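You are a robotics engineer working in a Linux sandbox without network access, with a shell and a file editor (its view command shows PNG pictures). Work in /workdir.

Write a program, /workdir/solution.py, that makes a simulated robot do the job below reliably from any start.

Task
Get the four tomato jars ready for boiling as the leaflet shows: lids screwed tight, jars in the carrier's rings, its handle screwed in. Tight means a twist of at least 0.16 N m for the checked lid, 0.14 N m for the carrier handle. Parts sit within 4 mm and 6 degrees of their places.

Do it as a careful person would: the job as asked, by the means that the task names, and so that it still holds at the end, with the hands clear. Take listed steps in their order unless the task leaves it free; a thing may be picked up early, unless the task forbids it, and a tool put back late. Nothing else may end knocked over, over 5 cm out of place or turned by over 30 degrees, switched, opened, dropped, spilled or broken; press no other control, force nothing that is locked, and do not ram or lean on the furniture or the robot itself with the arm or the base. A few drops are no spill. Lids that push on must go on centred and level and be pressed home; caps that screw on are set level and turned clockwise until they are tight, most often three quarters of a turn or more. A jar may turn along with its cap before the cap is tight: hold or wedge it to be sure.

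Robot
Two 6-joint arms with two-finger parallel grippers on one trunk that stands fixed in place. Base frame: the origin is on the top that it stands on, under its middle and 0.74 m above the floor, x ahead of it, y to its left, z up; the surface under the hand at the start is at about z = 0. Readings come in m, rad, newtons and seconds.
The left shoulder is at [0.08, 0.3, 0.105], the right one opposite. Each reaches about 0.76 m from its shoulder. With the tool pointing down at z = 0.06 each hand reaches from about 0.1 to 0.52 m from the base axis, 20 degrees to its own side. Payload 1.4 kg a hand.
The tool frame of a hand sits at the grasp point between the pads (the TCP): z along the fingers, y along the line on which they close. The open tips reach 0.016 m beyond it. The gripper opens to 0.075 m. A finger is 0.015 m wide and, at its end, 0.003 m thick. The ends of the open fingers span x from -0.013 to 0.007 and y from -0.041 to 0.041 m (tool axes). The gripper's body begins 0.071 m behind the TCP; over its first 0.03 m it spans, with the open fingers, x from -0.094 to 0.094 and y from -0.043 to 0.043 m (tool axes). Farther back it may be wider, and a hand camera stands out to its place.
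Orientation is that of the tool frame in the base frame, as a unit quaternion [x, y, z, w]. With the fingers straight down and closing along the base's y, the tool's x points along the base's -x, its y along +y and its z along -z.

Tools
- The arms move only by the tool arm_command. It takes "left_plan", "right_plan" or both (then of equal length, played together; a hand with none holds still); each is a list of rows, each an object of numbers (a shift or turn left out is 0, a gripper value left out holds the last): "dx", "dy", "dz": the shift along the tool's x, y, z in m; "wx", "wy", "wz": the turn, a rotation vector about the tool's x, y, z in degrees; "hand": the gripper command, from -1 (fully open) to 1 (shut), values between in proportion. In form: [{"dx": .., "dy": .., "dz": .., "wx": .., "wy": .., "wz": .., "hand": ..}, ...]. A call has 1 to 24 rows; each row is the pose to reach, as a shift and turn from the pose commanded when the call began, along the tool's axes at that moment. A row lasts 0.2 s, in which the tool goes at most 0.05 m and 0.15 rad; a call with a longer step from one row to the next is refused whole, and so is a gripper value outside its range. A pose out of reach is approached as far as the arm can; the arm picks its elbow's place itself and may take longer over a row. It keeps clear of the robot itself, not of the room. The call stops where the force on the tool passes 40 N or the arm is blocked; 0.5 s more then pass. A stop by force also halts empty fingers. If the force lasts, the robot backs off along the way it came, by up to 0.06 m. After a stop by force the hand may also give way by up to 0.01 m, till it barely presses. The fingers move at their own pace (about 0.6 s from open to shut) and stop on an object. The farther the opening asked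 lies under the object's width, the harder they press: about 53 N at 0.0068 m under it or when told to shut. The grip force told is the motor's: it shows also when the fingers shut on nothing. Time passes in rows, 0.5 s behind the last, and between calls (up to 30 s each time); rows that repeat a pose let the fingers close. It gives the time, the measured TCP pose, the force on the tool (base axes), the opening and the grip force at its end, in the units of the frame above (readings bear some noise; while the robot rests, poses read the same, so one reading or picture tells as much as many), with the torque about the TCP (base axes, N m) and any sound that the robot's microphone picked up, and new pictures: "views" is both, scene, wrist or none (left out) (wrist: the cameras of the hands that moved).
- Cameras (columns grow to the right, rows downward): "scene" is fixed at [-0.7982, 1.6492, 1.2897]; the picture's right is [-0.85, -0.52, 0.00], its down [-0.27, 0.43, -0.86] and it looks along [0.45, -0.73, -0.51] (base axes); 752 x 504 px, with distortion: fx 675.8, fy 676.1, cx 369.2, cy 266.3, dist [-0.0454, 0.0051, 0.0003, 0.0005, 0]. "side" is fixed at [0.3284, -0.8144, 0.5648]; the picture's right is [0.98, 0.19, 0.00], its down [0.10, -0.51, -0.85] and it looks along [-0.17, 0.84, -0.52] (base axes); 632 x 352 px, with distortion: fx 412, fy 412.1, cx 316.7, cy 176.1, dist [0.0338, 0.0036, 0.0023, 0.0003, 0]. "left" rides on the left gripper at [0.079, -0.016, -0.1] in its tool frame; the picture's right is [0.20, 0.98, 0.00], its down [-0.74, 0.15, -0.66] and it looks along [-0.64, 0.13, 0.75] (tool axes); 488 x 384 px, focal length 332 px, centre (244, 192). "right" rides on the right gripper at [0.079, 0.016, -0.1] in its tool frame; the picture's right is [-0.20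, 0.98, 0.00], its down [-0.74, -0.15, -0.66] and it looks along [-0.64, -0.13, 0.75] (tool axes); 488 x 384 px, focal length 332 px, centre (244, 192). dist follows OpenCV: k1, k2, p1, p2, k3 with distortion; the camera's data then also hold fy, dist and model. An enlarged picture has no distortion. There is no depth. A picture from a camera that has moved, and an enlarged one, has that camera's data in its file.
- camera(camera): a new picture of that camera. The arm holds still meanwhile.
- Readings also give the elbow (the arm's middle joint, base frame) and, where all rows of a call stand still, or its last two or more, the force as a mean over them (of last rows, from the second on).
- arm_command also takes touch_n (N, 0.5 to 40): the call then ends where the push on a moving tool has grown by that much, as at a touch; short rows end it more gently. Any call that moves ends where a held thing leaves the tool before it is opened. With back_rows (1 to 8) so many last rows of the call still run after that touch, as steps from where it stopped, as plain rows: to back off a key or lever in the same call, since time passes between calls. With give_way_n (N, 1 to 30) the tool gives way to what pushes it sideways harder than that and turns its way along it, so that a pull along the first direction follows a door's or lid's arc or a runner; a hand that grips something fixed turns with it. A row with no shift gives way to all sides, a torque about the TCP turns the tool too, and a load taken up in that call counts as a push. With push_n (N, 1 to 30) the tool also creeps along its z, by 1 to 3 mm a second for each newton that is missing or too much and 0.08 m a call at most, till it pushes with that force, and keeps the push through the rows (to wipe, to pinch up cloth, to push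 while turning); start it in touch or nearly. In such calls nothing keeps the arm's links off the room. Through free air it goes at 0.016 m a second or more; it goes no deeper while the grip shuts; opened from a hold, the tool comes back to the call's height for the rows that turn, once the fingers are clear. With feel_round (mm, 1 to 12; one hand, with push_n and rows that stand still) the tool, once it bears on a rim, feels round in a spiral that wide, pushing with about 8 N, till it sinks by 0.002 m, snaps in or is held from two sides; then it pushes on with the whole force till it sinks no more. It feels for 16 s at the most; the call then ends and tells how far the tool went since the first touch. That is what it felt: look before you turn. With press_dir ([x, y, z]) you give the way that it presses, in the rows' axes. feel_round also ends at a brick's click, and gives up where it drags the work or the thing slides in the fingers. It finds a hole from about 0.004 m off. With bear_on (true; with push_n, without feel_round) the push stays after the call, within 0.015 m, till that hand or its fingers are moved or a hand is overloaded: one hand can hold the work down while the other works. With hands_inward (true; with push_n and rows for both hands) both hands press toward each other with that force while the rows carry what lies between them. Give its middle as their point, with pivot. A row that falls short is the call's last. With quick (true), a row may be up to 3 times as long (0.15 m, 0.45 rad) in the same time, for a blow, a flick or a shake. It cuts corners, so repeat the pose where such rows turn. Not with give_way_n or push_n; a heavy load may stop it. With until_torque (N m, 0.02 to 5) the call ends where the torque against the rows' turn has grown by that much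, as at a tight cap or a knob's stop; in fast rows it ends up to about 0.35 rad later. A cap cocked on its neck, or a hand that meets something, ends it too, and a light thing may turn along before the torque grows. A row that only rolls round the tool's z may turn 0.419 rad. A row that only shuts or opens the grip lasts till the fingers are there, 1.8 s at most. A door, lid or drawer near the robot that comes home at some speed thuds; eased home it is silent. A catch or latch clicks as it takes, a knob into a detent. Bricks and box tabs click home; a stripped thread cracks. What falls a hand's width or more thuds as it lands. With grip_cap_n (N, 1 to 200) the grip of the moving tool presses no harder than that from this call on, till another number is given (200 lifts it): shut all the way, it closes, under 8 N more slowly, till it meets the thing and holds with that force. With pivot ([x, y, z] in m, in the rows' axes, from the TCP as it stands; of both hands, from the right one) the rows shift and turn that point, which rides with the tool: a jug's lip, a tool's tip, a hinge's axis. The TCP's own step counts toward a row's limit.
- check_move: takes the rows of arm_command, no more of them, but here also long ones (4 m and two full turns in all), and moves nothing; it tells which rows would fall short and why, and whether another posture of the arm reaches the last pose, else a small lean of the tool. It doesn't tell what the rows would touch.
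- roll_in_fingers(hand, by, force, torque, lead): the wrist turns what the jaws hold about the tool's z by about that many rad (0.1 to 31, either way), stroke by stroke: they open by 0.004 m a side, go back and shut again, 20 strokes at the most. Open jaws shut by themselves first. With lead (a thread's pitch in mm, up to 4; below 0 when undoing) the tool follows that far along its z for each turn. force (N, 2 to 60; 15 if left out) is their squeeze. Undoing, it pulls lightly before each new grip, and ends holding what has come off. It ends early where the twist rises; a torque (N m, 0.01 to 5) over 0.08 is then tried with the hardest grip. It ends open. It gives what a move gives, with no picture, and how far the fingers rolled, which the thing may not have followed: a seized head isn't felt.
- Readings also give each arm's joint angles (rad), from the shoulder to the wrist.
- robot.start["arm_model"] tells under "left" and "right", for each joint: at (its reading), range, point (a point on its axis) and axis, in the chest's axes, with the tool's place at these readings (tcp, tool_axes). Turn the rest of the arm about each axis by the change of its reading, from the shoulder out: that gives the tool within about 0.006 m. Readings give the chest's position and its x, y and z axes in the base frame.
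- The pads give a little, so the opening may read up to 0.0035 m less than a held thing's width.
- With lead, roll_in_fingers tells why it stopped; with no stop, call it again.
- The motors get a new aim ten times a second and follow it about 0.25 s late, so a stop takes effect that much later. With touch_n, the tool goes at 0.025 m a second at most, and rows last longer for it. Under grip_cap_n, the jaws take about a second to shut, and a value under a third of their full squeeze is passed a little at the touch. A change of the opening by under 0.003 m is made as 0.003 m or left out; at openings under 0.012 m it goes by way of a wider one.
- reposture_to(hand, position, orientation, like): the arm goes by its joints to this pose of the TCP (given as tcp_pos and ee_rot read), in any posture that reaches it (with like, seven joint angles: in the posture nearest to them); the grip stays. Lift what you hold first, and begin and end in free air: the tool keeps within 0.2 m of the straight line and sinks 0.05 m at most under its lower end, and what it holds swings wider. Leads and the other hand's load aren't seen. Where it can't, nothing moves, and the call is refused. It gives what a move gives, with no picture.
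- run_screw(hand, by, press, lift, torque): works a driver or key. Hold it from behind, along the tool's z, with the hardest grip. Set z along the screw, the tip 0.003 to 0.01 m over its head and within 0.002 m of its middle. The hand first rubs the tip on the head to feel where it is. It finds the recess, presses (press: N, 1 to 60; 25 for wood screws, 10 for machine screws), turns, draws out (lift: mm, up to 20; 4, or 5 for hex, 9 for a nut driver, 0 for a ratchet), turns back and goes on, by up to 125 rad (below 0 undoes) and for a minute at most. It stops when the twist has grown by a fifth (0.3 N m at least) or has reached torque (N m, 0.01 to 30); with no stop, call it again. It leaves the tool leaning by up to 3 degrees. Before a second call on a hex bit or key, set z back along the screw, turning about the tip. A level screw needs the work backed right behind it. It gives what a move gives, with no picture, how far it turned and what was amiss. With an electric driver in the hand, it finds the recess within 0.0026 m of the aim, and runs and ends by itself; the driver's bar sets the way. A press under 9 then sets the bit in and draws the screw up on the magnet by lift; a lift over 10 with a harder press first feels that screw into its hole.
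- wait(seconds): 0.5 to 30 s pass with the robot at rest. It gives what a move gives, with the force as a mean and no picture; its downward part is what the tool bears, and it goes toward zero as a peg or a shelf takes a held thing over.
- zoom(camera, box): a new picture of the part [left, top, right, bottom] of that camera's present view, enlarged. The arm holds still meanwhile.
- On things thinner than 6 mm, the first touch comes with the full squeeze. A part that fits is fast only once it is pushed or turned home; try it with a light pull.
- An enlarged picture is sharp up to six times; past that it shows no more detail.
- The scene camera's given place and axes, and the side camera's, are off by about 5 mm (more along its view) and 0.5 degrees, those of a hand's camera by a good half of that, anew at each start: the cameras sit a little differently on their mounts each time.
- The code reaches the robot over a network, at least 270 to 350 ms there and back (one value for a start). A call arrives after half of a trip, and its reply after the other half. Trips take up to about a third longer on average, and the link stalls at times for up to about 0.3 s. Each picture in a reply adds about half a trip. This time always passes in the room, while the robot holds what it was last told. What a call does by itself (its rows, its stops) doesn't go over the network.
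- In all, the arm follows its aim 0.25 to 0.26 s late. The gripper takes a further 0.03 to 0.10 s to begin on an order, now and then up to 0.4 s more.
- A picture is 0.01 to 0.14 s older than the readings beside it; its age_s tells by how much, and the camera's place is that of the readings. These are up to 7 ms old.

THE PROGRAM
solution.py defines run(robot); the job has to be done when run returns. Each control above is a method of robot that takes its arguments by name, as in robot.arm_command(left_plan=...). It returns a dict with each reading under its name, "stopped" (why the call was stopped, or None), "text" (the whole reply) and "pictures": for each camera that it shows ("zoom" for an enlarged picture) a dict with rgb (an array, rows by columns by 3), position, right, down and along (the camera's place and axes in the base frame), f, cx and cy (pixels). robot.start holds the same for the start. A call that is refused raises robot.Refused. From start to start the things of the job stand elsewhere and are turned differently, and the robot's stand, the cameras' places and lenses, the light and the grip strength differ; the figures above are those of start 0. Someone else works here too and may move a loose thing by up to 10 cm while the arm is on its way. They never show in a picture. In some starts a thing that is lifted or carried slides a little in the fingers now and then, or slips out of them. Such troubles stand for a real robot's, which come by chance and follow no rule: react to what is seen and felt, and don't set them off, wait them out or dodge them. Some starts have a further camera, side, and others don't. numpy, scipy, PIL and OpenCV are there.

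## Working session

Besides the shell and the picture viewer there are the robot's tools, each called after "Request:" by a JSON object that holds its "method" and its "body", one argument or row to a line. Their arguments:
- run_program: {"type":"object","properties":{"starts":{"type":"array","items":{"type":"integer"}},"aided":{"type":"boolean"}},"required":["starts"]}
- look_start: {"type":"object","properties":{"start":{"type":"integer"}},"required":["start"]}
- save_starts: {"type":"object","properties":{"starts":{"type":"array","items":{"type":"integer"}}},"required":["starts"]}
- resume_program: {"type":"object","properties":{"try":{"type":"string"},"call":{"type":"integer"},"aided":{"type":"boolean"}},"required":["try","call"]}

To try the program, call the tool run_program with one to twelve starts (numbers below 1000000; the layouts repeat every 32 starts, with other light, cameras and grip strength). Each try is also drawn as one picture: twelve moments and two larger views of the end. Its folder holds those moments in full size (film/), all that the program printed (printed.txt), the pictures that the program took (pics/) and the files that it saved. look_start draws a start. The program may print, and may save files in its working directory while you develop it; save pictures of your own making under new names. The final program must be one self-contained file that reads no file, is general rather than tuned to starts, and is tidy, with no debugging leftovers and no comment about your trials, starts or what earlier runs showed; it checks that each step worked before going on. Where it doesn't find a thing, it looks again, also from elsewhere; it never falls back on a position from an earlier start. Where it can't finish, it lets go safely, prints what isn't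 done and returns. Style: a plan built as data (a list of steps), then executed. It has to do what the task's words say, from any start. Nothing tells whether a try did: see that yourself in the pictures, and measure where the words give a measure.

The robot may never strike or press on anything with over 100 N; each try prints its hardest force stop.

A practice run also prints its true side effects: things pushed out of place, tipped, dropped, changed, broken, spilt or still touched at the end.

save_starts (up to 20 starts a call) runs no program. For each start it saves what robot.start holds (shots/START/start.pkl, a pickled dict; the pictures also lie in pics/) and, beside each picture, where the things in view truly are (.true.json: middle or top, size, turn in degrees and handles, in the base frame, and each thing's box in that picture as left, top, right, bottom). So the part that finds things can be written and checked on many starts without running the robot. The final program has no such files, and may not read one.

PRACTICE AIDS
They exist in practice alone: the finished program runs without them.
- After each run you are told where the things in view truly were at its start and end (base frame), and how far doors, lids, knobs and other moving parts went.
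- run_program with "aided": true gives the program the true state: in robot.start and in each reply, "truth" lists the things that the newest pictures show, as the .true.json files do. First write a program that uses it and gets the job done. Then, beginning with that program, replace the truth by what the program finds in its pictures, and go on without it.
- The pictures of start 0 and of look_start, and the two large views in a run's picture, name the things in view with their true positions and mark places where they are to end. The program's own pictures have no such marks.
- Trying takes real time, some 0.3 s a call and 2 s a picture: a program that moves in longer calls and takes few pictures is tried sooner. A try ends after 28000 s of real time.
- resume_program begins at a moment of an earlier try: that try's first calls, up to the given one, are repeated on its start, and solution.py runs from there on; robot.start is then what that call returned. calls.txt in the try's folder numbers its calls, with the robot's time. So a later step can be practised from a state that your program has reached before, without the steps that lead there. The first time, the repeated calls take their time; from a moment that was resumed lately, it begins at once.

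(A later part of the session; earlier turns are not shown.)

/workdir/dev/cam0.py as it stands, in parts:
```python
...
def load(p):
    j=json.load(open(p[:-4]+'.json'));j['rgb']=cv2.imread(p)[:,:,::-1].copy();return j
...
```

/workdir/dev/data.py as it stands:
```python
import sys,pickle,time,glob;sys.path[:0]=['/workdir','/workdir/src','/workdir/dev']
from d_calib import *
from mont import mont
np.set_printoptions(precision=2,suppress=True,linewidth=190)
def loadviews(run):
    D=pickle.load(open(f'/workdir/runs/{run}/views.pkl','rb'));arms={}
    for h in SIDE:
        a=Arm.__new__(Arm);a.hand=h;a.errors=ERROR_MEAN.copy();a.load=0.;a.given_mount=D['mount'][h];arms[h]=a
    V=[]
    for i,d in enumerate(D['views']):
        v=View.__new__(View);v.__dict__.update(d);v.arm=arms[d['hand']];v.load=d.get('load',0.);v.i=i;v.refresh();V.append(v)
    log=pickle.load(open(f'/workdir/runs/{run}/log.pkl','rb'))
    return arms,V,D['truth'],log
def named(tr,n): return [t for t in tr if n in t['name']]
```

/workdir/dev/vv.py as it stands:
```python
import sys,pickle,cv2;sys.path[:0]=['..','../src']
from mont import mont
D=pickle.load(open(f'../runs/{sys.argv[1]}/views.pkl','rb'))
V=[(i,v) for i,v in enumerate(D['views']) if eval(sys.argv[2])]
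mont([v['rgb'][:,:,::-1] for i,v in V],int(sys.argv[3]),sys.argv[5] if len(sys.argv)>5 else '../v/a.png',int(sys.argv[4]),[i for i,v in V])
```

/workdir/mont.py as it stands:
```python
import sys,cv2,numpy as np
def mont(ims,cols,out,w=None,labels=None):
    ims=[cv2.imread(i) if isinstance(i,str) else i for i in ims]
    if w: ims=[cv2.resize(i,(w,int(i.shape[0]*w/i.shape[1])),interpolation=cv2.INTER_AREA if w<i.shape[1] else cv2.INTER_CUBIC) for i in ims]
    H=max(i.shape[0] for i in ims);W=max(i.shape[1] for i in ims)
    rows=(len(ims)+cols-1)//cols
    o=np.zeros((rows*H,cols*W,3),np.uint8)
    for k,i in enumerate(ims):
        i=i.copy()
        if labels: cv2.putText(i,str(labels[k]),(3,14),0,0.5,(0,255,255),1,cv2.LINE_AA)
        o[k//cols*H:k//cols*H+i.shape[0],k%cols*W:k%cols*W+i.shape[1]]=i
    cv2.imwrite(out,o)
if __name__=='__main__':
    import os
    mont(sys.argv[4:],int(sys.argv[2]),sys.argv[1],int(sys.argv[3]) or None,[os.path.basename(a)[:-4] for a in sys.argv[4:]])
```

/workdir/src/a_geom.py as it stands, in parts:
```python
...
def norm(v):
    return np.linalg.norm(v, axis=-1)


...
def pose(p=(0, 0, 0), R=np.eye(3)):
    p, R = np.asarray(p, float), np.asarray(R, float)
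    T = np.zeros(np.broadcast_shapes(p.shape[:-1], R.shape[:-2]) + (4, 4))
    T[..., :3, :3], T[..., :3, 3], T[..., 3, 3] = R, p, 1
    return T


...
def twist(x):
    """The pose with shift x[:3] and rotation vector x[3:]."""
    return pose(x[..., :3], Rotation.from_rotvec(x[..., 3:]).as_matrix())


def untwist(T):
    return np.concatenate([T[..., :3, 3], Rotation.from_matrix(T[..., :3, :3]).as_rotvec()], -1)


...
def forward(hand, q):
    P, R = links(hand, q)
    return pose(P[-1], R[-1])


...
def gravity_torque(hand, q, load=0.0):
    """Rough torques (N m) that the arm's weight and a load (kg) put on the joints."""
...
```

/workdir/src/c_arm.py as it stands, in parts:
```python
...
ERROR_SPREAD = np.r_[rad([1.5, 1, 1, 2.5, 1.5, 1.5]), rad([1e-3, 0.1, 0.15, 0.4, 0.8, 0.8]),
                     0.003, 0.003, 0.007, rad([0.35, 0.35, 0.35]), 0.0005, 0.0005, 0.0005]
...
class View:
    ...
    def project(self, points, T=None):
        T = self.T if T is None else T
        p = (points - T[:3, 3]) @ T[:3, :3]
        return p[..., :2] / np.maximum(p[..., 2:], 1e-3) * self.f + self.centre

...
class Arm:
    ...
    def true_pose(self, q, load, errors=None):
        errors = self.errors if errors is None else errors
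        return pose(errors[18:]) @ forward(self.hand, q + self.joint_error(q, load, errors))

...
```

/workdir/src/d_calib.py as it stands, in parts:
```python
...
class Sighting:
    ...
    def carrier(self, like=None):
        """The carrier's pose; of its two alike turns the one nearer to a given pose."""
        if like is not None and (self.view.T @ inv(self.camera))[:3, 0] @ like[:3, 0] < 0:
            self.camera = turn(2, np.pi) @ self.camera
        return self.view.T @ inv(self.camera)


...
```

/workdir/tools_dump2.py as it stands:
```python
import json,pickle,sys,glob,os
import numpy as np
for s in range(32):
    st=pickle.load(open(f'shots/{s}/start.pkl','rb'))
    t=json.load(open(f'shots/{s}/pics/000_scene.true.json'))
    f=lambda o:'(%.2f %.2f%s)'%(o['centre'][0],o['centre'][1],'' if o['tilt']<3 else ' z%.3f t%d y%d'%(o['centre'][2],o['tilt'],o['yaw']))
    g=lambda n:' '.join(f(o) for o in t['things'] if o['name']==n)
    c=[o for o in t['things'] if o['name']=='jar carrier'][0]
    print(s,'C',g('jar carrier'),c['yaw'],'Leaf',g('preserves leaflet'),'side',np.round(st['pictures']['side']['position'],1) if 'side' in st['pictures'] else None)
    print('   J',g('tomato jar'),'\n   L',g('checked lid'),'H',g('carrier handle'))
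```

View /workdir/start0/pics/000_side.png

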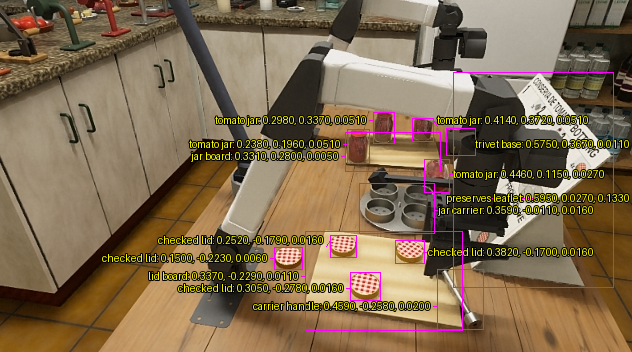

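```bash
cd /workdir; python3 tools_dump2.py; python3 -c "
import json;t=json.load(open('shots/0/pics/000_scene.true.json'));print(t.keys());[print(o) for o in t['things']]"
```

```text
0 C (0.36 -0.01) 177.0 Leaf (0.59 0.03) side [ 0.3 -0.8  0.6]
   J (0.30 0.34) (0.24 0.20) (0.41 0.37) (0.45 0.12 z0.027 t90 y2) 
   L (0.25 -0.18) (0.15 -0.22) (0.38 -0.17) (0.30 -0.28) H (0.46 -0.26 z0.020 t83 y-143)
1 C (0.33 0.14) -95.0 Leaf (0.60 0.11) side [ 0.  -0.7  0.4]
   J (0.21 0.42) (0.24 0.30) (0.39 0.46) (0.43 0.33) 
   L (0.32 -0.02 z0.014 t18 y-75) (0.21 -0.23) (0.43 -0.03 z0.015 t20 y87) (0.32 -0.23) H (0.31 -0.10 z0.024 t88 y128)
2 C (0.34 0.03) -90.0 Leaf (0.59 0.05) side [-0.2 -1.1  0.5]
   J (0.15 0.29 z0.027 t90 y-89) (0.34 0.12 z0.040 t67 y3) (0.35 0.34) (0.43 0.20) 
   L (0.26 -0.19) (0.15 -0.19) (0.39 -0.23) (0.39 -0.33 z0.014 t18 y87) H (0.41 -0.13 z0.019 t93 y88)
3 C (0.34 0.13) -90.0 Leaf (0.59 0.10) side [-0.8 -1.7  1. ]
   J (0.30 0.45) (0.23 0.36) (0.33 0.37) (0.41 0.37) 
   L (0.26 -0.02 z0.015 t20 y-96) (0.07 -0.12) (0.45 -0.21 z0.015 t20 y-2) (0.34 -0.17) H (0.40 -0.02 z0.020 t83 y178)
4 C (0.31 0.12) -104.0 Leaf (0.59 0.13) side [-0.9 -1.   0.8]
   J (0.31 0.54 z0.027 t90 y0) (0.22 0.34) (0.31 0.34) (0.42 0.33) 
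   L (0.36 -0.07) (0.20 -0.22 z0.012 t13 y-94) (0.45 -0.07) (0.39 -0.22) H (0.46 -0.17 z0.024 t88 y96)
5 C (0.35 0.12) -69.0 Leaf (0.59 0.13) side [-0.6 -0.7  0.5]
   J (0.21 0.48) (0.24 0.30) (0.34 0.44) (0.34 0.36) 
   L (0.24 -0.07) (0.27 -0.22) (0.36 -0.09) (0.43 -0.23 z0.014 t19 y-59) H (0.45 -0.12 z0.020 t83 y-40)
6 C (0.29 0.02) 179.0 Leaf (0.59 0.04) side [-0.3 -1.1  0.4]
   J (0.42 0.34) (0.34 0.14 z0.029 t88 y-164) (0.15 0.29 z0.028 t90 y-94) (0.31 0.28) 
   L (0.21 -0.15) (0.22 -0.24) (0.44 -0.13) (0.45 -0.30 z0.015 t20 y-14) H (0.36 -0.25 z0.024 t88 y-40)
7 C (0.32 -0.14) 171.0 Leaf (0.55 -0.12) side [-0.4  0.7  0.4]
   J (0.22 0.20) (0.12 -0.09 z0.028 t90 y-76) (0.33 0.20) (0.24 0.08) 
   L (0.16 -0.28 z0.013 t15 y122) (0.03 -0.45) (0.40 -0.32) (0.29 -0.47) H (0.38 -0.40 z0.020 t83 y-47)
8 C (0.33 0.13) -86.0 Leaf (0.59 0.13) side [-0.1  0.9  0.5]
   J (0.25 0.47) (0.21 0.36) (0.38 0.39) (0.35 0.29) 
   L (0.36 -0.22 z0.015 t20 y-111) (0.15 -0.10) (0.43 -0.02) (0.46 -0.19) H (0.33 -0.01 z0.024 t88 y79)
9 C (0.32 0.07) 178.0 Leaf (0.55 0.07) side [-0.2  0.9  0.6]
   J (0.26 0.30) (0.17 0.24) (0.35 0.48 z0.027 t90 y-175) (0.38 0.22) 
   L (0.17 -0.10) (0.07 -0.15) (0.27 -0.12) (0.25 -0.28) H (0.42 -0.26 z0.019 t93 y1)
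10 C (0.37 0.01) 13.0 Leaf (0.60 0.03) side [-0.6 -0.8  0.6]
   J (0.31 0.33) (0.21 0.24) (0.41 0.42 z0.027 t90 y-179) (0.36 0.20) 
   L (0.20 -0.12 z0.012 t13 y-94) (0.22 -0.33 z0.013 t16 y59) (0.43 -0.17) (0.33 -0.23) H (0.44 -0.27 z0.020 t83 y-100)
11 C (0.36 0.10) -179.0 Leaf (0.60 0.02) side [-0.9  1.8  0.8]
   J (0.24 0.42) (0.29 0.27) (0.35 0.38) (0.38 0.28) 
   L (0.21 -0.13 z0.014 t17 y-69) (0.22 -0.24 z0.015 t20 y7) (0.36 -0.12) (0.44 -0.23) H (0.28 -0.09 z0.020 t83 y100)
12 C (0.35 0.14) 7.0 Leaf (0.59 0.13) side [-1.  -1.   0.7]
   J (0.30 0.55 z0.027 t90 y175) (0.26 0.31) (0.42 0.45) (0.41 0.30) 
   L (0.25 -0.07) (0.11 -0.13) (0.34 -0.06) (0.36 -0.23 z0.016 t22 y-79) H (0.45 -0.16 z0.020 t83 y-20)
13 C (0.35 0.09) 74.0 Leaf (0.60 0.06) side [-0.5 -1.4  0.4]
   J (0.28 0.50 z0.027 t90 y-3) (0.30 0.27) (0.25 0.35) (0.41 0.26) 
   L (0.20 -0.15 z0.014 t17 y-91) (0.24 -0.25) (0.45 -0.08 z0.013 t16 y104) (0.37 -0.24) H (0.47 -0.23 z0.020 t83 y-36)
14 C (0.34 0.03) -90.0 Leaf (0.59 0.03) side [-0.5 -1.   0.5]
   J (0.26 0.37) (0.26 0.26) (0.39 0.23) (0.25 0.14 z0.028 t90 y152) 
   L (0.45 -0.33 z0.014 t20 y104) (0.26 -0.23) (0.42 -0.13) (0.35 -0.22) H (0.37 -0.33 z0.020 t83 y-76)
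15 C (0.28 0.07) 99.0 Leaf (0.59 0.08) side [ 0.4 -0.8  0.5]
   J (0.22 0.40) (0.28 0.23) (0.22 0.31) (0.42 0.26) 
   L (0.31 -0.19) (0.23 -0.18) (0.42 -0.10) (0.44 -0.24) H (0.37 -0.23 z0.019 t93 y-146)
16 C (0.38 0.14) -4.0 Leaf (0.59 0.13) side [0.3 1.  0.5]
   J (0.21 0.40) (0.27 0.30) (0.34 0.54 z0.028 t90 y4) (0.35 0.32) 
   L (0.27 -0.01 z0.013 t17 y-161) (0.21 -0.16) (0.41 -0.02 z0.015 t20 y148) (0.35 -0.18) H (0.20 -0.03 z0.014 t88 y-122)
17 C (0.29 -0.09) 171.0 Leaf (0.60 -0.07) side [ 0.4 -1.3  0.4]
   J (0.23 0.23) (0.23 0.10) (0.38 0.21) (0.34 0.09) 
   L (0.24 -0.27) (0.21 -0.37) (0.42 -0.29) (0.45 -0.43) H (0.38 -0.40 z0.024 t88 y11)
18 C (0.28 0.14) -168.0 Leaf (0.59 0.13) side [0.1 1.  0.4]
   J (0.22 0.42) (0.25 0.31) (0.42 0.45) (0.42 0.32) 
   L (0.25 -0.09) (0.19 -0.18 z0.013 t15 y-25) (0.34 -0.09) (0.47 -0.14 z0.013 t17 y-96) H (0.44 -0.23 z0.019 t93 y-6)
19 C (0.25 -0.09) -21.0 Leaf (0.58 -0.07) side [-0.3 -1.2  0.5]
   J (0.22 0.21) (0.34 0.13) (0.38 0.24) (0.44 0.08) 
   L (0.21 -0.28) (0.14 -0.41) (0.30 -0.42) (0.43 -0.40) H (0.31 -0.30 z0.024 t88 y-161)
20 C (0.24 -0.10) -84.0 Leaf (0.59 -0.10) side [ 1.3 -0.6  0.7]
   J (0.23 0.24) (0.15 0.03 z0.027 t90 y132) (0.34 0.34 z0.027 t90 y0) (0.34 0.20) 
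   L (0.20 -0.27 z0.014 t18 y-20) (0.28 -0.42) (0.33 -0.29) (0.43 -0.41) H (0.42 -0.26 z0.019 t93 y159)
21 C (0.32 0.05) -93.0 Leaf (0.59 0.04) side [-0.4  0.6  0.5]
   J (0.21 0.28) (0.13 0.14 z0.028 t90 y-107) (0.43 0.31) (0.36 0.25) 
   L (0.34 -0.22) (0.21 -0.33 z0.013 t16 y110) (0.30 -0.14) (0.46 -0.28 z0.013 t17 y-152) H (0.38 -0.12 z0.019 t93 y145)
22 C (0.26 0.03) 15.0 Leaf (0.59 0.01) side [-0.4 -1.   0.6]
   J (0.30 0.33) (0.21 0.37) (0.42 0.32) (0.38 0.21) 
   L (0.40 -0.33) (0.22 -0.25) (0.20 -0.17) (0.41 -0.17) H (0.38 -0.26 z0.024 t88 y1)
23 C (0.33 -0.01) -97.0 Leaf (0.59 -0.01) side [-0.6 -0.9  0.5]
   J (0.31 0.28) (0.31 0.15) (0.43 0.31) (0.42 0.15) 
   L (0.45 -0.33) (0.28 -0.31) (0.24 -0.19) (0.35 -0.38 z0.014 t19 y89) H (0.45 -0.20 z0.019 t93 y75)
24 C (0.24 0.15) -86.0 Leaf  side [-0.4 -0.9  0.7]
   J (0.23 0.46) (0.23 0.38) (0.36 0.47) (0.41 0.32) 
   L (0.29 -0.05) (0.15 -0.10) (0.39 -0.05) (0.34 -0.23) H (0.47 -0.21 z0.015 t89 y-31)
25 C (0.28 0.12) 55.0 Leaf (0.59 0.13) side [-0.6 -0.9  0.4]
   J (0.30 0.42) (0.26 0.32) (0.41 0.46) (0.40 0.33) 
   L (0.23 -0.06) (0.15 -0.18) (0.45 -0.09) (0.37 -0.09) H (0.45 -0.21 z0.019 t93 y-42)
26 C (0.26 0.07) -83.0 Leaf (0.55 0.08) side [-0.3  1.2  0.5]
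   J (0.25 0.40) (0.25 0.29) (0.39 0.42) (0.36 0.28) 
   L (0.20 -0.09) (0.16 -0.24 z0.013 t17 y91) (0.34 -0.12) (0.33 -0.27 z0.015 t21 y18) H (0.42 -0.21 z0.020 t83 y-61)
27 C (0.24 0.12) 176.0 Leaf (0.59 0.15) side [-0.7 -0.8  0.4]
   J (0.26 0.54 z0.027 t90 y-177) (0.21 0.35) (0.42 0.42) (0.39 0.31) 
   L (0.22 -0.06) (0.06 -0.11) (0.35 -0.12) (0.37 -0.21) H (0.43 -0.02 z0.019 t93 y58)
28 C (0.30 0.14) 167.0 Leaf (0.60 0.15) side [-0.5  1.1  0.5]
   J (0.30 0.47) (0.24 0.33) (0.40 0.45) (0.39 0.34) 
   L (0.20 -0.02 z0.012 t13 y-3) (0.16 -0.16) (0.43 -0.23 z0.014 t18 y-77) (0.34 -0.01 z0.013 t17 y99) H (0.34 -0.14 z0.024 t88 y101)
29 C (0.24 0.10) -87.0 Leaf (0.59 0.10) side [-0.4 -0.9  0.7]
   J (0.14 0.34 z0.028 t90 y89) (0.34 0.38) (0.44 0.55 z0.027 t90 y-3) (0.36 0.21 z0.028 t90 y178) 
   L (0.25 -0.07) (0.22 -0.21 z0.015 t20 y-97) (0.43 -0.13 z0.017 t3 y-121) (0.30 -0.18) H (0.43 -0.22 z0.019 t93 y-35)
30 C (0.34 0.03) -90.0 Leaf (0.59 0.03) side [ 0.  -0.8  0.3]
   J (0.22 0.32) (0.20 0.19) (0.36 0.43 z0.028 t90 y-3) (0.38 0.26) 
   L (0.26 -0.12 z0.014 t18 y170) (0.21 -0.23 z0.014 t18 y-37) (0.35 -0.18) (0.41 -0.28) H (0.42 -0.14 z0.020 t83 y-169)
31 C (0.38 0.02) 93.0 Leaf (0.59 0.03) side [-0.6 -0.8  0.6]
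   J (0.30 0.33) (0.28 0.11 z0.027 t90 y158) (0.43 0.35) (0.39 0.19) 
   L (0.23 -0.13) (0.23 -0.28) (0.44 -0.13 z0.015 t20 y-56) (0.39 -0.29) H (0.34 -0.18 z0.024 t88 y92)
dict_keys(['time_s', 'things'])
{'name': 'jar carrier', 'centre': [0.359, -0.011, 0.016], 'size': [0.184, 0.184, 0.031], 'yaw': 177.0, 'tilt': 0, 'foot_top_z': [0.0, 0.031], 'box': [319, 271, 371, 299]}
{'name': 'tomato jar', 'centre': [0.298, 0.337, 0.051], 'size': [0.056, 0.056, 0.082], 'yaw': -133.0, 'tilt': 0, 'foot_top_z': [0.01, 0.092], 'box': [288, 315, 307, 345]}
{'name': 'tomato jar', 'centre': [0.238, 0.196, 0.051], 'size': [0.056, 0.056, 0.082], 'yaw': 99.0, 'tilt': 0, 'foot_top_z': [0.01, 0.092], 'box': [330, 299, 347, 329]}
{'name': 'tomato jar', 'centre': [0.414, 0.372, 0.051], 'size': [0.056, 0.056, 0.082], 'yaw': 43.0, 'tilt': 0, 'foot_top_z': [0.01, 0.092], 'box': [252, 309, 272, 339]}
{'name': 'tomato jar', 'centre': [0.446, 0.115, 0.027], 'size': [0.056, 0.056, 0.082], 'yaw': 2.0, 'tilt': 90, 'foot_top_z': [-0.005, 0.06], 'box': [291, 278, 316, 302]}
{'name': 'checked lid', 'centre': [0.252, -0.179, 0.016], 'size': [0.054, 0.054, 0.012], 'yaw': -90.0, 'tilt': 0, 'foot_top_z': [0.01, 0.022], 'box': [387, 265, 403, 276]}
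{'name': 'checked lid', 'centre': [0.15, -0.223, 0.006], 'size': [0.054, 0.054, 0.012], 'yaw': 98.0, 'tilt': 0, 'foot_top_z': [0.0, 0.012], 'box': [418, 270, 433, 280]}
{'name': 'checked lid', 'centre': [0.382, -0.17, 0.016], 'size': [0.054, 0.054, 0.012], 'yaw': -123.0, 'tilt': 0, 'foot_top_z': [0.01, 0.022], 'box': [356, 257, 371, 267]}
{'name': 'checked lid', 'centre': [0.305, -0.278, 0.016], 'size': [0.054, 0.054, 0.012], 'yaw': 177.0, 'tilt': 0, 'foot_top_z': [0.01, 0.022], 'box': [389, 250, 403, 260]}
{'name': 'carrier handle', 'centre': [0.459, -0.258, 0.02], 'size': [0.032, 0.032, 0.138], 'yaw': -143.0, 'tilt': 83, 'foot_top_z': [-0.01, 0.05], 'box': [352, 236, 365, 256]}
{'name': 'jar board', 'centre': [0.331, 0.28, 0.005], 'size': [0.2, 0.26, 0.01], 'yaw': -86.0, 'tilt': 0, 'foot_top_z': [0.0, 0.01], 'box': [250, 303, 347, 360]}
{'name': 'lid board', 'centre': [0.337, -0.229, 0.011], 'size': [0.2, 0.26, 0.022], 'yaw': -90.0, 'tilt': 0, 'foot_top_z': [0.0, 0.022], 'box': [350, 240, 425, 284]}
{'name': 'trivet base', 'centre': [0.575, 0.367, 0.011], 'size': [0.165, 0.165, 0.022], 'yaw': -90.0, 'tilt': 0, 'foot_top_z': [0.0, 0.022], 'box': [190, 298, 255, 340]}
{'name': 'preserves leaflet', 'centre': [0.595, 0.027, 0.133], 'size': [0.42, 0.193, 0.265], 'yaw': -90.0, 'tilt': 0, 'foot_top_z': [0.0, 0.265], 'box': [227, 183, 322, 308]}
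{'name': 'stave board', 'centre': [0.215, 0.317, -0.252], 'size': [0.27, 0.32, 0.026], 'yaw': -90.0, 'tilt': 0, 'foot_top_z': [-0.265, -0.239], 'box': [263, 408, 331, 451]}
```

```bash
cd /workdir/dev; df -h /workdir | tail -1; ls ../runs/007_start2 ../runs/007_start2/pics | head -30; cat ../runs/007_start2/pics/00[0-9]_left.json | head -c 900; head -5 ../runs/007_start2/calls.txt | cut -c1-300
cat > t9.py <<'E'
from data import *
runs=['007_start2','007_start7','007_start29','007_start3']
D=[]
for run in runs:
    arms,V,tr,log=loadviews(run);c=named(tr,'jar carrier')[0];C0=pose([*c['centre'][:2],0],rot(2,rad(c['yaw'])))
    S,tips=pickle.load(open(f'{run}.sight','rb'))
    for s in S: s.carrier(C0)
    print(run,[(s.view.i,s.view.tag[0],int(s.holes.sum())) for s in S])
    print('   missing',[v.i for v in V if v.tag=='calib' and v.i not in [s.view.i for s in S]])
    D.append((arms,S,tips,C0))
E
python3 t9.py
```

```text
/dev/vda        252G  1.8G   80G   3% /
../runs/007_start2:
calls.txt
film
film.png
log.pkl
notes.txt
pics
printed.txt
solution.py
views.pkl

../runs/007_start2/pics:
000_left.json
000_left.png
000_right.json
000_right.png
000_scene.json
000_scene.png
000_side.json
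000_side.png
008_left.json
008_left.png
010_left.json
010_left.png
013_left.json
013_left.png
015_left.json
015_left.png
018_left.json
018_left.png
{"position": [0.319, 0.282, 0.2354], "right": [-0.2078, 0.9782, -0.0032], "down": [0.7384, 0.159, 0.6554], "along": [0.6416, 0.1338, -0.7553], "f": 332.0, "cx": 244.0, "cy": 192.0, "age_s": 0.051}{"position": [0.2168, 0.4198, 0.4863], "right": [0.2122, -0.8772, -0.4307], "down": [-0.9743, -0.2241, -0.0235], "along": [-0.0759, 0.4247, -0.9021], "f": 332.0, "cx": 244.0, "cy": 192.0, "age_s": 0.021}1 1.7 s arm_command
2 4.6 s arm_command
3 6.4 s arm_command
4 9.3 s arm_command
5 14.0 s arm_command
007_start2 [(2, 's', 18), (3, 's', 22), (4, 's', 25), (9, 'c', 27), (10, 'c', 22), (11, 'c', 19), (12, 'c', 28), (13, 'c', 17), (14, 'c', 19), (15, 'c', 19), (17, 'c', 24), (27, 's', 14), (33, 'c', 27), (34, 'c', 18), (35, 'c', 20), (36, 'c', 17), (37, 'c', 21), (38, 'c', 20), (39, 'c', 19), (40, 'c', 28), (41, 'c', 16)]
   missing [16]
007_start7 [(3, 's', 13), (9, 'c', 26), (10, 'c', 21), (11, 'c', 16), (12, 'c', 21), (13, 'c', 17), (14, 'c', 27), (15, 'c', 22), (16, 'c', 25), (17, 'c', 22), (27, 's', 21), (28, 's', 24), (35, 'c', 21), (38, 'c', 22), (39, 'c', 25), (40, 'c', 25)]
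   missing [36, 37, 41, 42, 43]
007_start29 [(2, 's', 21), (3, 's', 22), (4, 's', 28), (5, 's', 17), (9, 'c', 27), (10, 'c', 17), (11, 'c', 21), (12, 'c', 25), (13, 'c', 17), (15, 'c', 12), (16, 'c', 13), (17, 'c', 28), (27, 's', 22), (33, 'c', 25), (34, 'c', 16), (35, 'c', 20), (36, 'c', 21), (37, 'c', 21), (38, 'c', 18), (39, 'c', 19), (40, 'c', 26), (41, 'c', 20)]
   missing [14]
007_start3 [(2, 's', 28), (3, 's', 20), (4, 's', 24), (5, 's', 21), (9, 'c', 23), (11, 'c', 27), (12, 'c', 22), (13, 'c', 20), (15, 'c', 25), (16, 'c', 18), (17, 'c', 28), (29, 's', 13), (35, 'c', 23), (36, 'c', 22), (37, 'c', 22), (38, 'c', 20), (39, 'c', 17), (40, 'c', 20), (41, 'c', 18), (42, 'c', 26), (43, 'c', 21)]
   missing [10, 14]
```

```bash
cd /workdir/dev; python3 vv.py 007_start7 "34<i<44" 5 390
cat >> t9.py <<'E'
n=21
import d_calib
def mis(x,rep=False):
    g=x[:16];out=[g[:16]/np.r_[.05,.01,[.05]*5,[.05]*5,.01,.01,.01,.01]*.01];k=16
    FT=np.array([[0.007+g[12],-0.0388-g[13],TIP+g[14]],[0.007+g[12],0.0388+g[13],TIP+g[14]]])
    for arms,S,tips,C0 in D:
        C=C0@twist(np.r_[x[k]*.0004,x[k+1]*.0004,g[1],0,0,x[k+2]*.006]);out.append(x[k:k+3]);k+=3
        for h,a in arms.items():
            z=x[k:k+n];k+=n;out.append(z)
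            e=np.r_[np.zeros(7),g[2:7],np.zeros(9)]+ERROR_SPREAD*z*np.r_[np.ones(6),np.full(6,.5),np.ones(6),.1,.1,.1]
            m=a.given_mount@twist(e[12:18]);G=[s for s in S if s.view.arm.hand==h]
            v,px=tips[h];tp=(v.project(FT+[0,g[15]*SIDE[h],0],m)-px).ravel();out.append(tp/1.)
            cams=a.true_pose(np.array([s.view.q for s in G]),0.,e)@m
            sc=np.array([s.camera for s in G]);sc[:,:3,3]*=1+g[0]
            off=untwist(inv(C@sc)@cams);w=np.einsum('nij,nj->ni',np.array([s.weight for s in G]),off)
            out.append((w/(1+(norm(w)[:,None]/4)**2)**.4).ravel())
            if rep:
                print(h,np.degrees(e[:6]).round(1),np.degrees(e[7:12]),(e[12:15]*1e3).round(1),np.degrees(e[15:18]).round(1),tp.round(1),'\n   chi',norm(w).round(0))
                E=untwist(inv(C)@cams@inv(sc))*[1e3,1e3,1e3,57,57,57];print('   med',np.median(np.abs(E),0))
    return np.concatenate(out)
f=least_squares(mis,np.zeros(16+4*45),method='lm',max_nfev=4000);g=f.x[:16];print('scale',g[0],'dz',g[1]*1e3,'give',np.degrees(g[2:7]),'tips',g[12:]*1e3);mis(f.x,1)
E
time python3 t9.py | tail -26
```

```text
   missing [10, 14]
scale 0.0031924365941650634 dz 4.706913257425487 give [ 0.01  0.17  0.5   0.15 -0.07] tips [ 1.41 -0.7  -3.8  -1.01]
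left [ 1.7 -0.9 -0.6 -2.3  1.8 -3.5] [ 0.09  0.2   0.32  0.52 -0.05] [-0.6 -2.8 -3.8] [ 0.  -0.1 -0.2] [ 0.6 -1.  -1.8 -1.4] 
   chi [4. 2. 7. 3. 3. 3. 3. 3. 5. 2. 3.]
   med [0.55 0.58 0.4  0.22 0.12 0.13]
right [ 0.1 -0.3 -0.7  0.6  1.8  2.9] [ 0.02  0.15  0.54  0.56 -0.07] [ 0.4  2.3 -2.9] [-0.  -0.3  0.2] [ 0.  -0.1  0.9 -0.5] 
   chi [1. 2. 4. 3. 3. 1. 4. 2. 2. 2.]
   med [0.46 0.3  0.23 0.08 0.18 0.13]
left [-0.3  0.9 -1.3  1.5  0.6 -3.4] [-0.02  0.17  0.47  0.03 -0.06] [-0.6 -2.3  4.8] [-0.1 -0.1  0.1] [ 0.3  1.   0.4 -0.2] 
   chi [1. 3. 3. 2. 5. 6. 5. 5. 2. 2.]
   med [0.44 0.35 0.44 0.27 0.27 0.09]
right [-0.8  0.8 -0.3  5.7 -1.5 -1.2] [ 0.    0.16  0.55  0.01 -0.07] [-2.   0.3  0.7] [ 0.2 -0.2 -0.1] [-0.2 -0.1  0.2  0.2] 
   chi [27. 20. 49. 39. 30. 56.]
   med [11.42  8.45  4.65  0.8   2.56  0.63]
left [-0.2  1.1 -1.   1.3  2.2 -3.9] [-0.06  0.16  0.56 -0.36 -0.1 ] [-2.2  1.   0.3] [ 0.4 -0.2  0.1] [-0.5  0.7  0.   0.8] 
   chi [ 8.  2.  3.  8.  5. 11.  9. 13. 12.  7. 10. 17.]
   med [1.71 1.81 1.55 0.41 0.55 0.14]
right [-0.6 -0.  -0.8  0.8 -0.1  0.4] [ 0.06  0.22  0.49  0.1  -0.07] [ 4.7 -2.3  1.9] [ 0.1  0.2 -0.2] [-0.6 -1.  -0.9  0.2] 
   chi [1. 4. 5. 3. 2. 5. 4. 2. 4. 6.]
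   med [0.46 0.43 0.63 0.28 0.12 0.12]
left [-1.5  1.5 -0.7  2.3 -0.4 -2.6] [-0.04  0.15  0.61 -0.32 -0.09] [-2.6 -2.7  2.6] [0.4 0.  0.2] [-0.8  0.4  0.4  0.5] 
   chi [11.  4.  2. 10. 16. 18. 21. 11. 18. 14.  5.]
   med [1.47 3.57 2.08 0.42 0.31 0.12]
right [-0.6  0.1 -0.7  1.4  0.2  1.9] [ 0.03  0.15  0.46  0.62 -0.03] [-1.1  1.3  1.6] [ 0.4 -0.1 -0.1] [-0.3  0.  -0.4  0.3] 
   chi [1. 2. 3. 6. 2. 2. 3. 2. 2. 2.]
   med [0.37 0.31 0.39 0.07 0.19 0.06]
real	0m21.671s
user	0m19.573s
sys	0m0.156s
```

View /workdir/v/a.png

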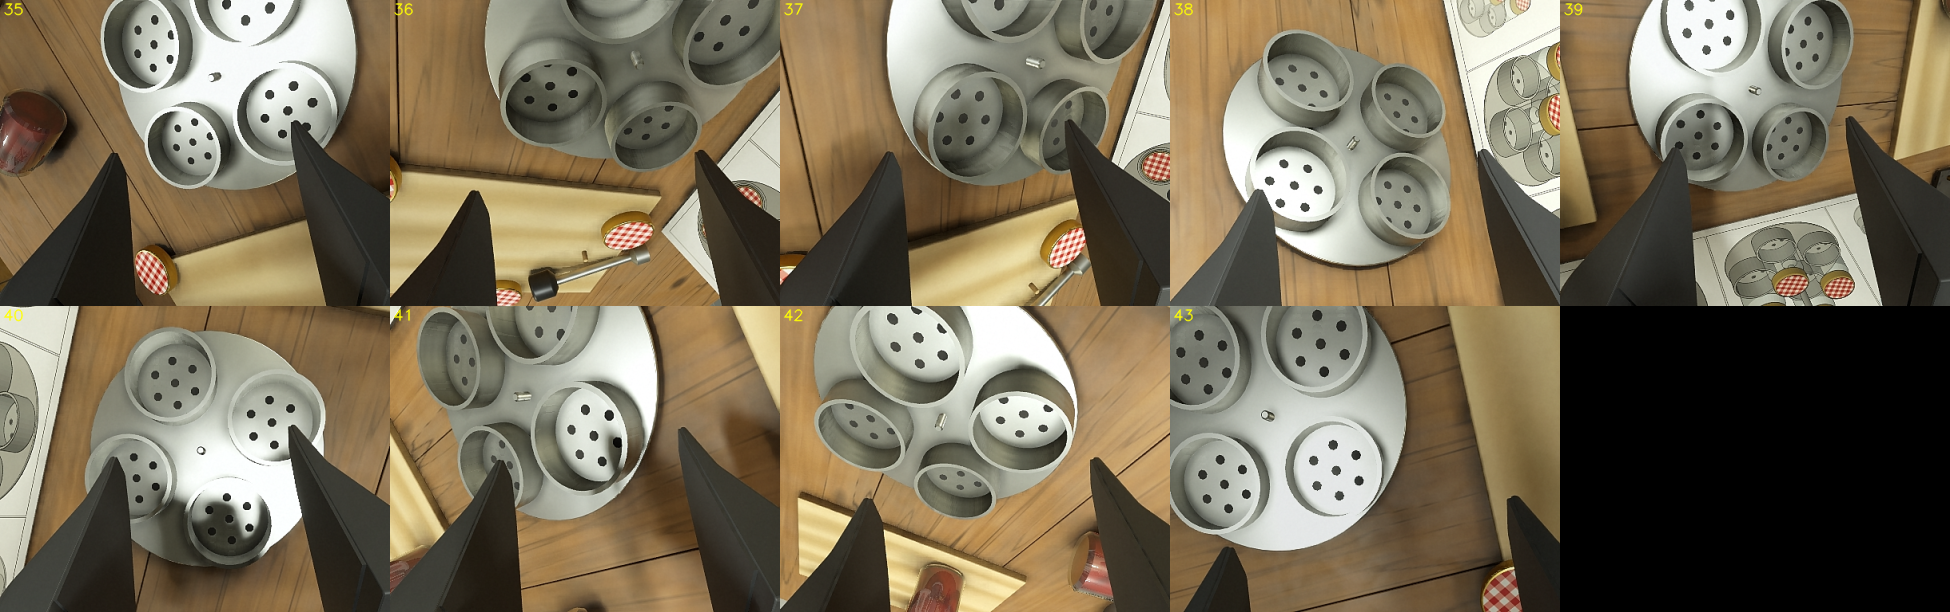

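```bash
cd /workdir/dev; cat > t10.py <<'E'
from data import *
for run in ['007_start2','007_start7','007_start29','007_start3']:
    arms,V,tr,log=loadviews(run);print(run,log[0].get('chest position'),log[0].get('chest axes'))
    prev={}
    for e in log:
        for t in e.get('truth') or []:
            key=t['name'];c=np.array(t['centre']+[t['yaw']/1000])
            L=prev.setdefault(key,[])
            if not any(norm(c-p)<.0015 for p in L):
                if e['n']>0: print('  ',e['n'],e.get('time_s'),key,t['centre'],t['yaw'],t['tilt'],'view',[v.i for v in V if v.n==e['n']])
                L.append(c)
print([k for k in log[0]]);print(log[0]['arm_model'])
E
python3 t10.py
```

```text
007_start2 [-0.0, -0.0003, 0.1049] [[1.0, 0.0, 0.0], [0.0, 1.0, 0.0], [0.0, 0.0, 1.0]]
   92 None press pan [0.2, 0.027, -0.194] -90.0 0 view [42]
007_start7 [0.0, -0.0, 0.1051] [[1.0, 0.0, 0.0], [0.0, 1.0, 0.0], [0.0, 0.0, 1.0]]
   82 None hoop board [0.165, -0.413, -0.26] -90.0 0 view [37]
007_start29 [0.0001, -0.0002, 0.1051] [[1.0, 0.0, 0.0], [0.0, 1.0, 0.0], [0.0, 0.0, 1.0]]
   92 168.8 checked lid [0.302, -0.107, 0.016] -90.0 0 view []
   93 None checked lid [0.32, -0.118, 0.016] -90.0 0 view [42]
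007_start3 [-0.0, -0.0001, 0.105] [[1.0, 0.0, 0.0], [0.0, 1.0, 0.0], [0.0, 0.0, 1.0]]
   2 4.9 wing nut [0.17, -0.243, -0.238] -90.0 0 view []
   33 62.1 stave board [0.215, 0.417, -0.252] -90.0 0 view []
   80 143.6 hoop board [0.215, -0.163, -0.26] -90.0 0 view []
['stopped', 'text', 'time_s', 'left_tcp_pos', 'left_ee_rot', 'left_force', 'left_torque', 'left_width', 'left_grip_force', 'left_joint angles', 'left_elbow', 'right_tcp_pos', 'right_ee_rot', 'right_force', 'right_torque', 'right_width', 'right_grip_force', 'right_joint angles', 'right_elbow', 'chest position', 'chest axes', 'truth', 'arm_model', 'pictures', 'name', 'args', 'wall', 'tag', 'n']
{'left': {'at': [0.00489, 0.42761, 0.0, 1.35315, 1.35246, 1.56643, 0.0082], 'range': [[-2.58309, 3.01942], [-1.53589, 2.05949], [0.0, 0.0], [0.03491, 3.05433], [-1.53589, 1.53589], [0.03491, 3.10669], [-2.05949, 2.05949]], 'point': [[0.06, 0.3, -0.0409], [0.08, 0.2999, 0.0], [0.08, 0.2999, 0.0], [0.1895, 0.2993, 0.2403], [0.4416, 0.2981, 0.2479], [0.4817, 0.298, 0.1742], [0.4425, 0.298, 0.1386]], 'axis': [[0.0, 0.0, -1.0], [0.0048, 1.0, 0.0], [0.0, 0.0, 0.0], [0.0048, 1.0, 0.0], [0.0048, 1.0, 0.0], [1.0, -0.0048, 0.0083], [-0.0083, 0.0044, 1.0]], 'slides': [False, False, False, False, False, False, False], 'tcp': [0.3996, 0.2973, 0.0072], 'tool_axes': [[-1.0, -0.0034, -0.0083], [-0.0033, 1.0, -0.0044], [0.0083, -0.0044, -1.0]]}, 'right': {'at': [0.00419, 0.43284, 0.0, 1.27147, 1.43309, 1.56416, 0.00646], 'range': [[-2.58309, 3.01942], [-1.53589, 2.05949], [0.0, 0.0], [0.03491, 3.05433], [-1.53589, 1.53589], [0.03491, 3.10669], [-2.05949, 2.05949]], 'point': [[0.06, -0.3, -0.0409], [0.08, -0.2999, 0.0], [0.08, -0.2999, 0.0], [0.1907, -0.2994, 0.2397], [0.4415, -0.2983, 0.2665], [0.4814, -0.2982, 0.1927], [0.442, -0.2981,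 0.1572]], 'axis': [[0.0, 0.0, 1.0], [-0.0043, 1.0, 0.0], [0.0, 0.0, 0.0], [-0.0043, 1.0, 0.0], [-0.0043, 1.0, 0.0], [-1.0, -0.0043, -0.0042], [0.0042, 0.0067, -1.0]], 'slides': [False, False, False, False, False, False, False], 'tcp': [0.3985, -0.2972, 0.0261], 'tool_axes': [[-1.0, 0.0022, -0.0042], [0.0022, 1.0, 0.0067], [0.0042, 0.0067, -1.0]]}}
```

```bash
cd /workdir/dev; cat > t11.py <<'E'
from data import *
runs=['007_start2','007_start7','007_start29','007_start3']
D=[]
for run in runs:
    arms,V,tr,log=loadviews(run);c=named(tr,'jar carrier')[0];C0=pose([*c['centre'][:2],0],rot(2,rad(c['yaw'])))
    S,tips=pickle.load(open(f'{run}.sight','rb'))
    for s in S: s.carrier(C0)
    for h,a in arms.items():
        G=[s for s in S if s.view.arm.hand==h];q=np.array([s.view.q for s in G]);sc=np.array([s.camera for s in G]);W=np.array([s.weight for s in G])
        tau=gravity_torque(h,q)
        def cam(x):
            e=x[:6]*.04+x[6:12]*rad(np.array([0,.2,.3,.6,1,1]))*tau
            return forward(h,q+e)@a.given_mount@twist(x[12:18]*np.r_[.003,.003,.007,.006,.006,.006])
        def mis(x):
            off=untwist(inv(C0@pose(x[18:21]*[.001,.001,.004],rot(2,x[21]*.005))@sc)@cam(x));return np.r_[np.einsum('nij,nj->ni',W,off).ravel(),x]
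        f=least_squares(mis,np.zeros(22),method='lm');x=f.x
        print(run,h,'cost %.0f'%f.cost,np.degrees(x[:6]*.04).round(1),(x[6:12]*[0,.2,.3,.6,1,1]),(x[12:15]*[3,3,7]).round(1),(x[15:18]*.34).round(1),(x[18:21]*[1,1,4]).round(1))
        if f.cost>150:
            for s,E,qq in zip(G,untwist(inv(C0)@cam(x)@inv(sc))*[1e3,1e3,1e3,57,57,57],q): print('    ',s.view.i,E.round(1),qq, (untwist(inv(C0)@s.view.T@inv(s.camera))*[1e3,1e3,1e3,57,57,57]).round(1))
E
python3 t11.py
```

```text
007_start2 left cost 52 [ 1.6 -0.8 -0.7 -2.4  1.8 -3.7] [ 0.    0.08  0.26  0.12  0.59 -0.13] [-0.7 -2.4 -3.3] [ 0.1 -0.1  0.1] [-0.3  2.4  4.3]
007_start2 right cost 21 [ 0.2 -0.6 -0.7  0.9  1.8  2.9] [0.   0.04 0.14 0.46 0.65 0.29] [ 0.3  2.7 -2.8] [-0.  -0.2 -0.1] [ 0.3 -0.5  6.5]
007_start7 left cost 51 [-0.4  0.6 -1.   1.5  0.5 -3.5] [ 0.   -0.    0.21  0.15  0.21 -0.22] [-1.4 -2.   5. ] [-0.1  0.   0.2] [ 2.  -2.3  4.3]
007_start7 right cost 463 [-3.6  2.3  4.  11.1 -1.5 -3.3] [ 0.   -0.08 -1.95  0.96  0.79  0.86] [-0.1 -5.7  3.5] [ 0.6 -0.5 -0.5] [15.9  9.1 13.5]
     27 [ 9.4 12.  14.2 -0.4 -0.  -1.5] [-0.8  -0.52  1.53  1.43  1.05  1.8 ] [10.6 14.   4.7 -1.2 -0.6 -2.9]
     28 [22.9 11.9 14.5 -0.1 -0.6 -1.8] [-0.2  -0.52  1.54  1.42  1.06  1.81] [25.3 17.2  2.3 -0.4 -1.5 -3.2]
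     35 [16.9  6.3 15.1 -0.8  1.2 -1.4] [0.03 0.   1.91 1.26 1.13 2.  ] [28.  14.7  0.2 -0.4 -0.2 -2.8]
     38 [12.8 10.7 14.4  0.1 -0.  -1.6] [-0.65 -0.18  2.38  1.25  0.59  0.39] [21.  15.4 -0.8  0.2  0.1 -3.3]
     39 [15.8 11.4  9.6  0.2  0.8 -0.9] [ 0.16  0.28  1.55  1.37  1.14 -0.17] [20.9 18.6 -3.2  0.  -0.3 -2.6]
     40 [19.1  9.6 14.8  0.6  0.6 -1.2] [ 1.1   0.39  1.57  1.46  2.1  -0.74] [24.9 15.2  1.2  0.3 -0.  -2.9]
007_start29 left cost 175 [-0.3  0.3 -2.   2.5  2.2 -3.9] [ 0.   -0.01  0.37  0.27 -0.39 -0.62] [-2.6 -0.6  0.4] [ 0.1 -0.2  0. ] [-5.5 -5.7  7.2]
     2 [-8.7 -5.4  6.3 -0.1  0.8  0.2] [-0.2  -0.53  1.54  1.43  1.05  1.8 ] [-8.6 -6.3  0.4 -0.4  0.7  0.6]
     3 [-4.1 -4.8  9.  -0.3 -0.3  0.2] [ 0.4  -0.52  1.53  1.43  1.05  1.81] [-5.5 -5.6  2.4 -0.6 -0.2  0.6]
     4 [-6.  -6.   6.9 -0.8  0.2  0.6] [ 0.42 -0.72  1.77  1.45  1.23  1.92] [-7.  -6.   0.2 -0.9  0.3  1. ]
     5 [-8.7 -7.   5.1 -0.9  0.7  0.4] [-0.15 -0.73  1.78  1.45  1.25  1.95] [-8.8 -7.  -1.3 -1.1  0.6  0.8]
     9 [-4.5 -6.9  7.4 -0.4 -0.2  0.2] [ 0.35 -0.58  2.13  1.24  1.21  1.99] [-5.9 -7.5  0.5 -0.4 -0.1  0.6]
     10 [-3.6 -6.1  8.1 -0.6 -0.5  0.4] [ 1.3  -0.55  2.1   1.25  1.95  1.99] [-5.  -6.2  1.5 -0.6 -0.6  0.7]
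     11 [-5.4 -7.6  7.1 -0.8 -0.6  0.4] [0.58 0.15 1.65 1.44 1.41 1.45] [-6.8 -8.   0.1 -0.8 -0.5  0.7]
     12 [-6.5 -5.4  7.3 -0.  -0.1  0.6] [-0.18 -0.03  2.04  1.47  0.8   0.4 ] [-7.7 -7.1 -0.7 -0.   0.1  0.9]
     13 [-4.5 -7.   8.3 -0.9 -0.6  0.1] [1.39 0.32 1.63 1.47 2.1  0.29] [-5.6 -7.1  0.9 -0.9 -0.6  0.5]
     15 [-5.7 -7.3  6.4 -0.7 -0.3  0.4] [ 0.63  0.08  1.71  1.42  1.26 -1.47] [-6.6 -7.3 -0.5 -0.8 -0.1  0.7]
     16 [-6.2 -5.8  6.4 -0.4  0.   0.6] [ 1.   -0.91  2.55  0.88  1.61 -1.76] [-7.5 -6.5 -0.7 -0.6  0.1  1. ]
     17 [-1.5 -6.9  9.5 -0.8 -0.9  0.2] [ 1.81 -0.58  2.3   1.35  2.28 -1.87] [-2.  -7.4  2.3 -1.  -1.1  0.5]
007_start29 right cost 69 [-0.7 -0.  -1.7  1.  -0.1  0.4] [ 0.    0.06  0.39  0.37  0.1  -0.44] [ 5.3 -2.4  2.5] [ 0.1  0.1 -0.1] [-0.5 -0.   6.1]
007_start3 left cost 179 [-1.5  0.4 -1.2  3.4 -0.5 -1.8] [ 0.   -0.03  0.31  0.57 -0.19 -0.41] [-3.1 -3.2  2.9] [ 0.2 -0.1  0.1] [-4.3 -9.8  6. ]
     2 [-6.5 -9.2  6.1 -0.2  0.1  0.5] [-0.19 -0.52  1.53  1.43  1.05  1.81] [ -8.2 -10.4   0.6  -0.4   0.1   1. ]
     3 [-1.3 -8.6  8.6 -0.3 -0.7  0.5] [ 0.4  -0.52  1.53  1.43  1.05  1.8 ] [-4.5 -9.6  2.9 -0.5 -0.6  1. ]
     4 [ -3.2 -10.5   4.6  -0.9  -0.1   0.6] [ 0.45 -0.73  1.78  1.45  1.25  1.95] [ -6.1 -10.8  -1.1  -1.   -0.1   1.1]
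     5 [ -6.1 -11.2   4.3  -0.8  -0.1   0.7] [-0.15 -0.72  1.77  1.46  1.25  1.94] [ -8.  -11.6  -1.3  -0.9  -0.1   1.2]
     9 [ -3.4 -10.6   5.2  -0.3  -0.7   0.5] [0.36 0.11 1.67 1.32 1.43 2.  ] [ -5.9 -11.4  -0.3  -0.4  -0.6   1. ]
     11 [ -5.3 -11.    5.9  -0.3  -0.1   0.7] [-0.25 -0.86  2.57  0.89  0.83  1.74] [ -7.2 -11.7  -0.2  -0.2   0.    1.2]
     12 [ -4.8 -11.    5.4   0.   -0.1   0.6] [-0.25 -0.04  1.97  1.29  0.78  0.1 ] [ -6.9 -12.   -0.8   0.   -0.    1. ]
     13 [ -2.9 -10.6   6.3  -0.7  -0.4   0.8] [ 1.15  0.32  1.69  1.3   2.23 -0.13] [ -6.  -11.    0.3  -0.8  -0.5   1.2]
     15 [-2.  -9.9  8.  -0.4 -0.6  0.9] [ 1.53 -0.49  2.46  1.06  2.48 -1.91] [ -5.2 -10.    2.   -0.6  -0.8   1.4]
     16 [ -3.9 -11.9   5.4  -0.1  -0.4   0.7] [ 0.39  0.2   1.56  1.41  1.3  -1.94] [ -6.  -11.9  -0.2  -0.3  -0.2   1.1]
     17 [-5.5 -9.2  6.9 -0.1 -0.1  0.8] [ 0.93 -0.45  1.79  1.44  1.93 -1.94] [-7.4 -9.4  1.8 -0.2 -0.1  1.2]
007_start3 right cost 32 [-0.6 -0.1 -0.6  1.6  0.2  1.9] [0.   0.04 0.11 0.39 0.85 0.43] [-1.3  1.3  1.8] [ 0.4 -0.1  0. ] [ 0.9 -1.   6.5]
```

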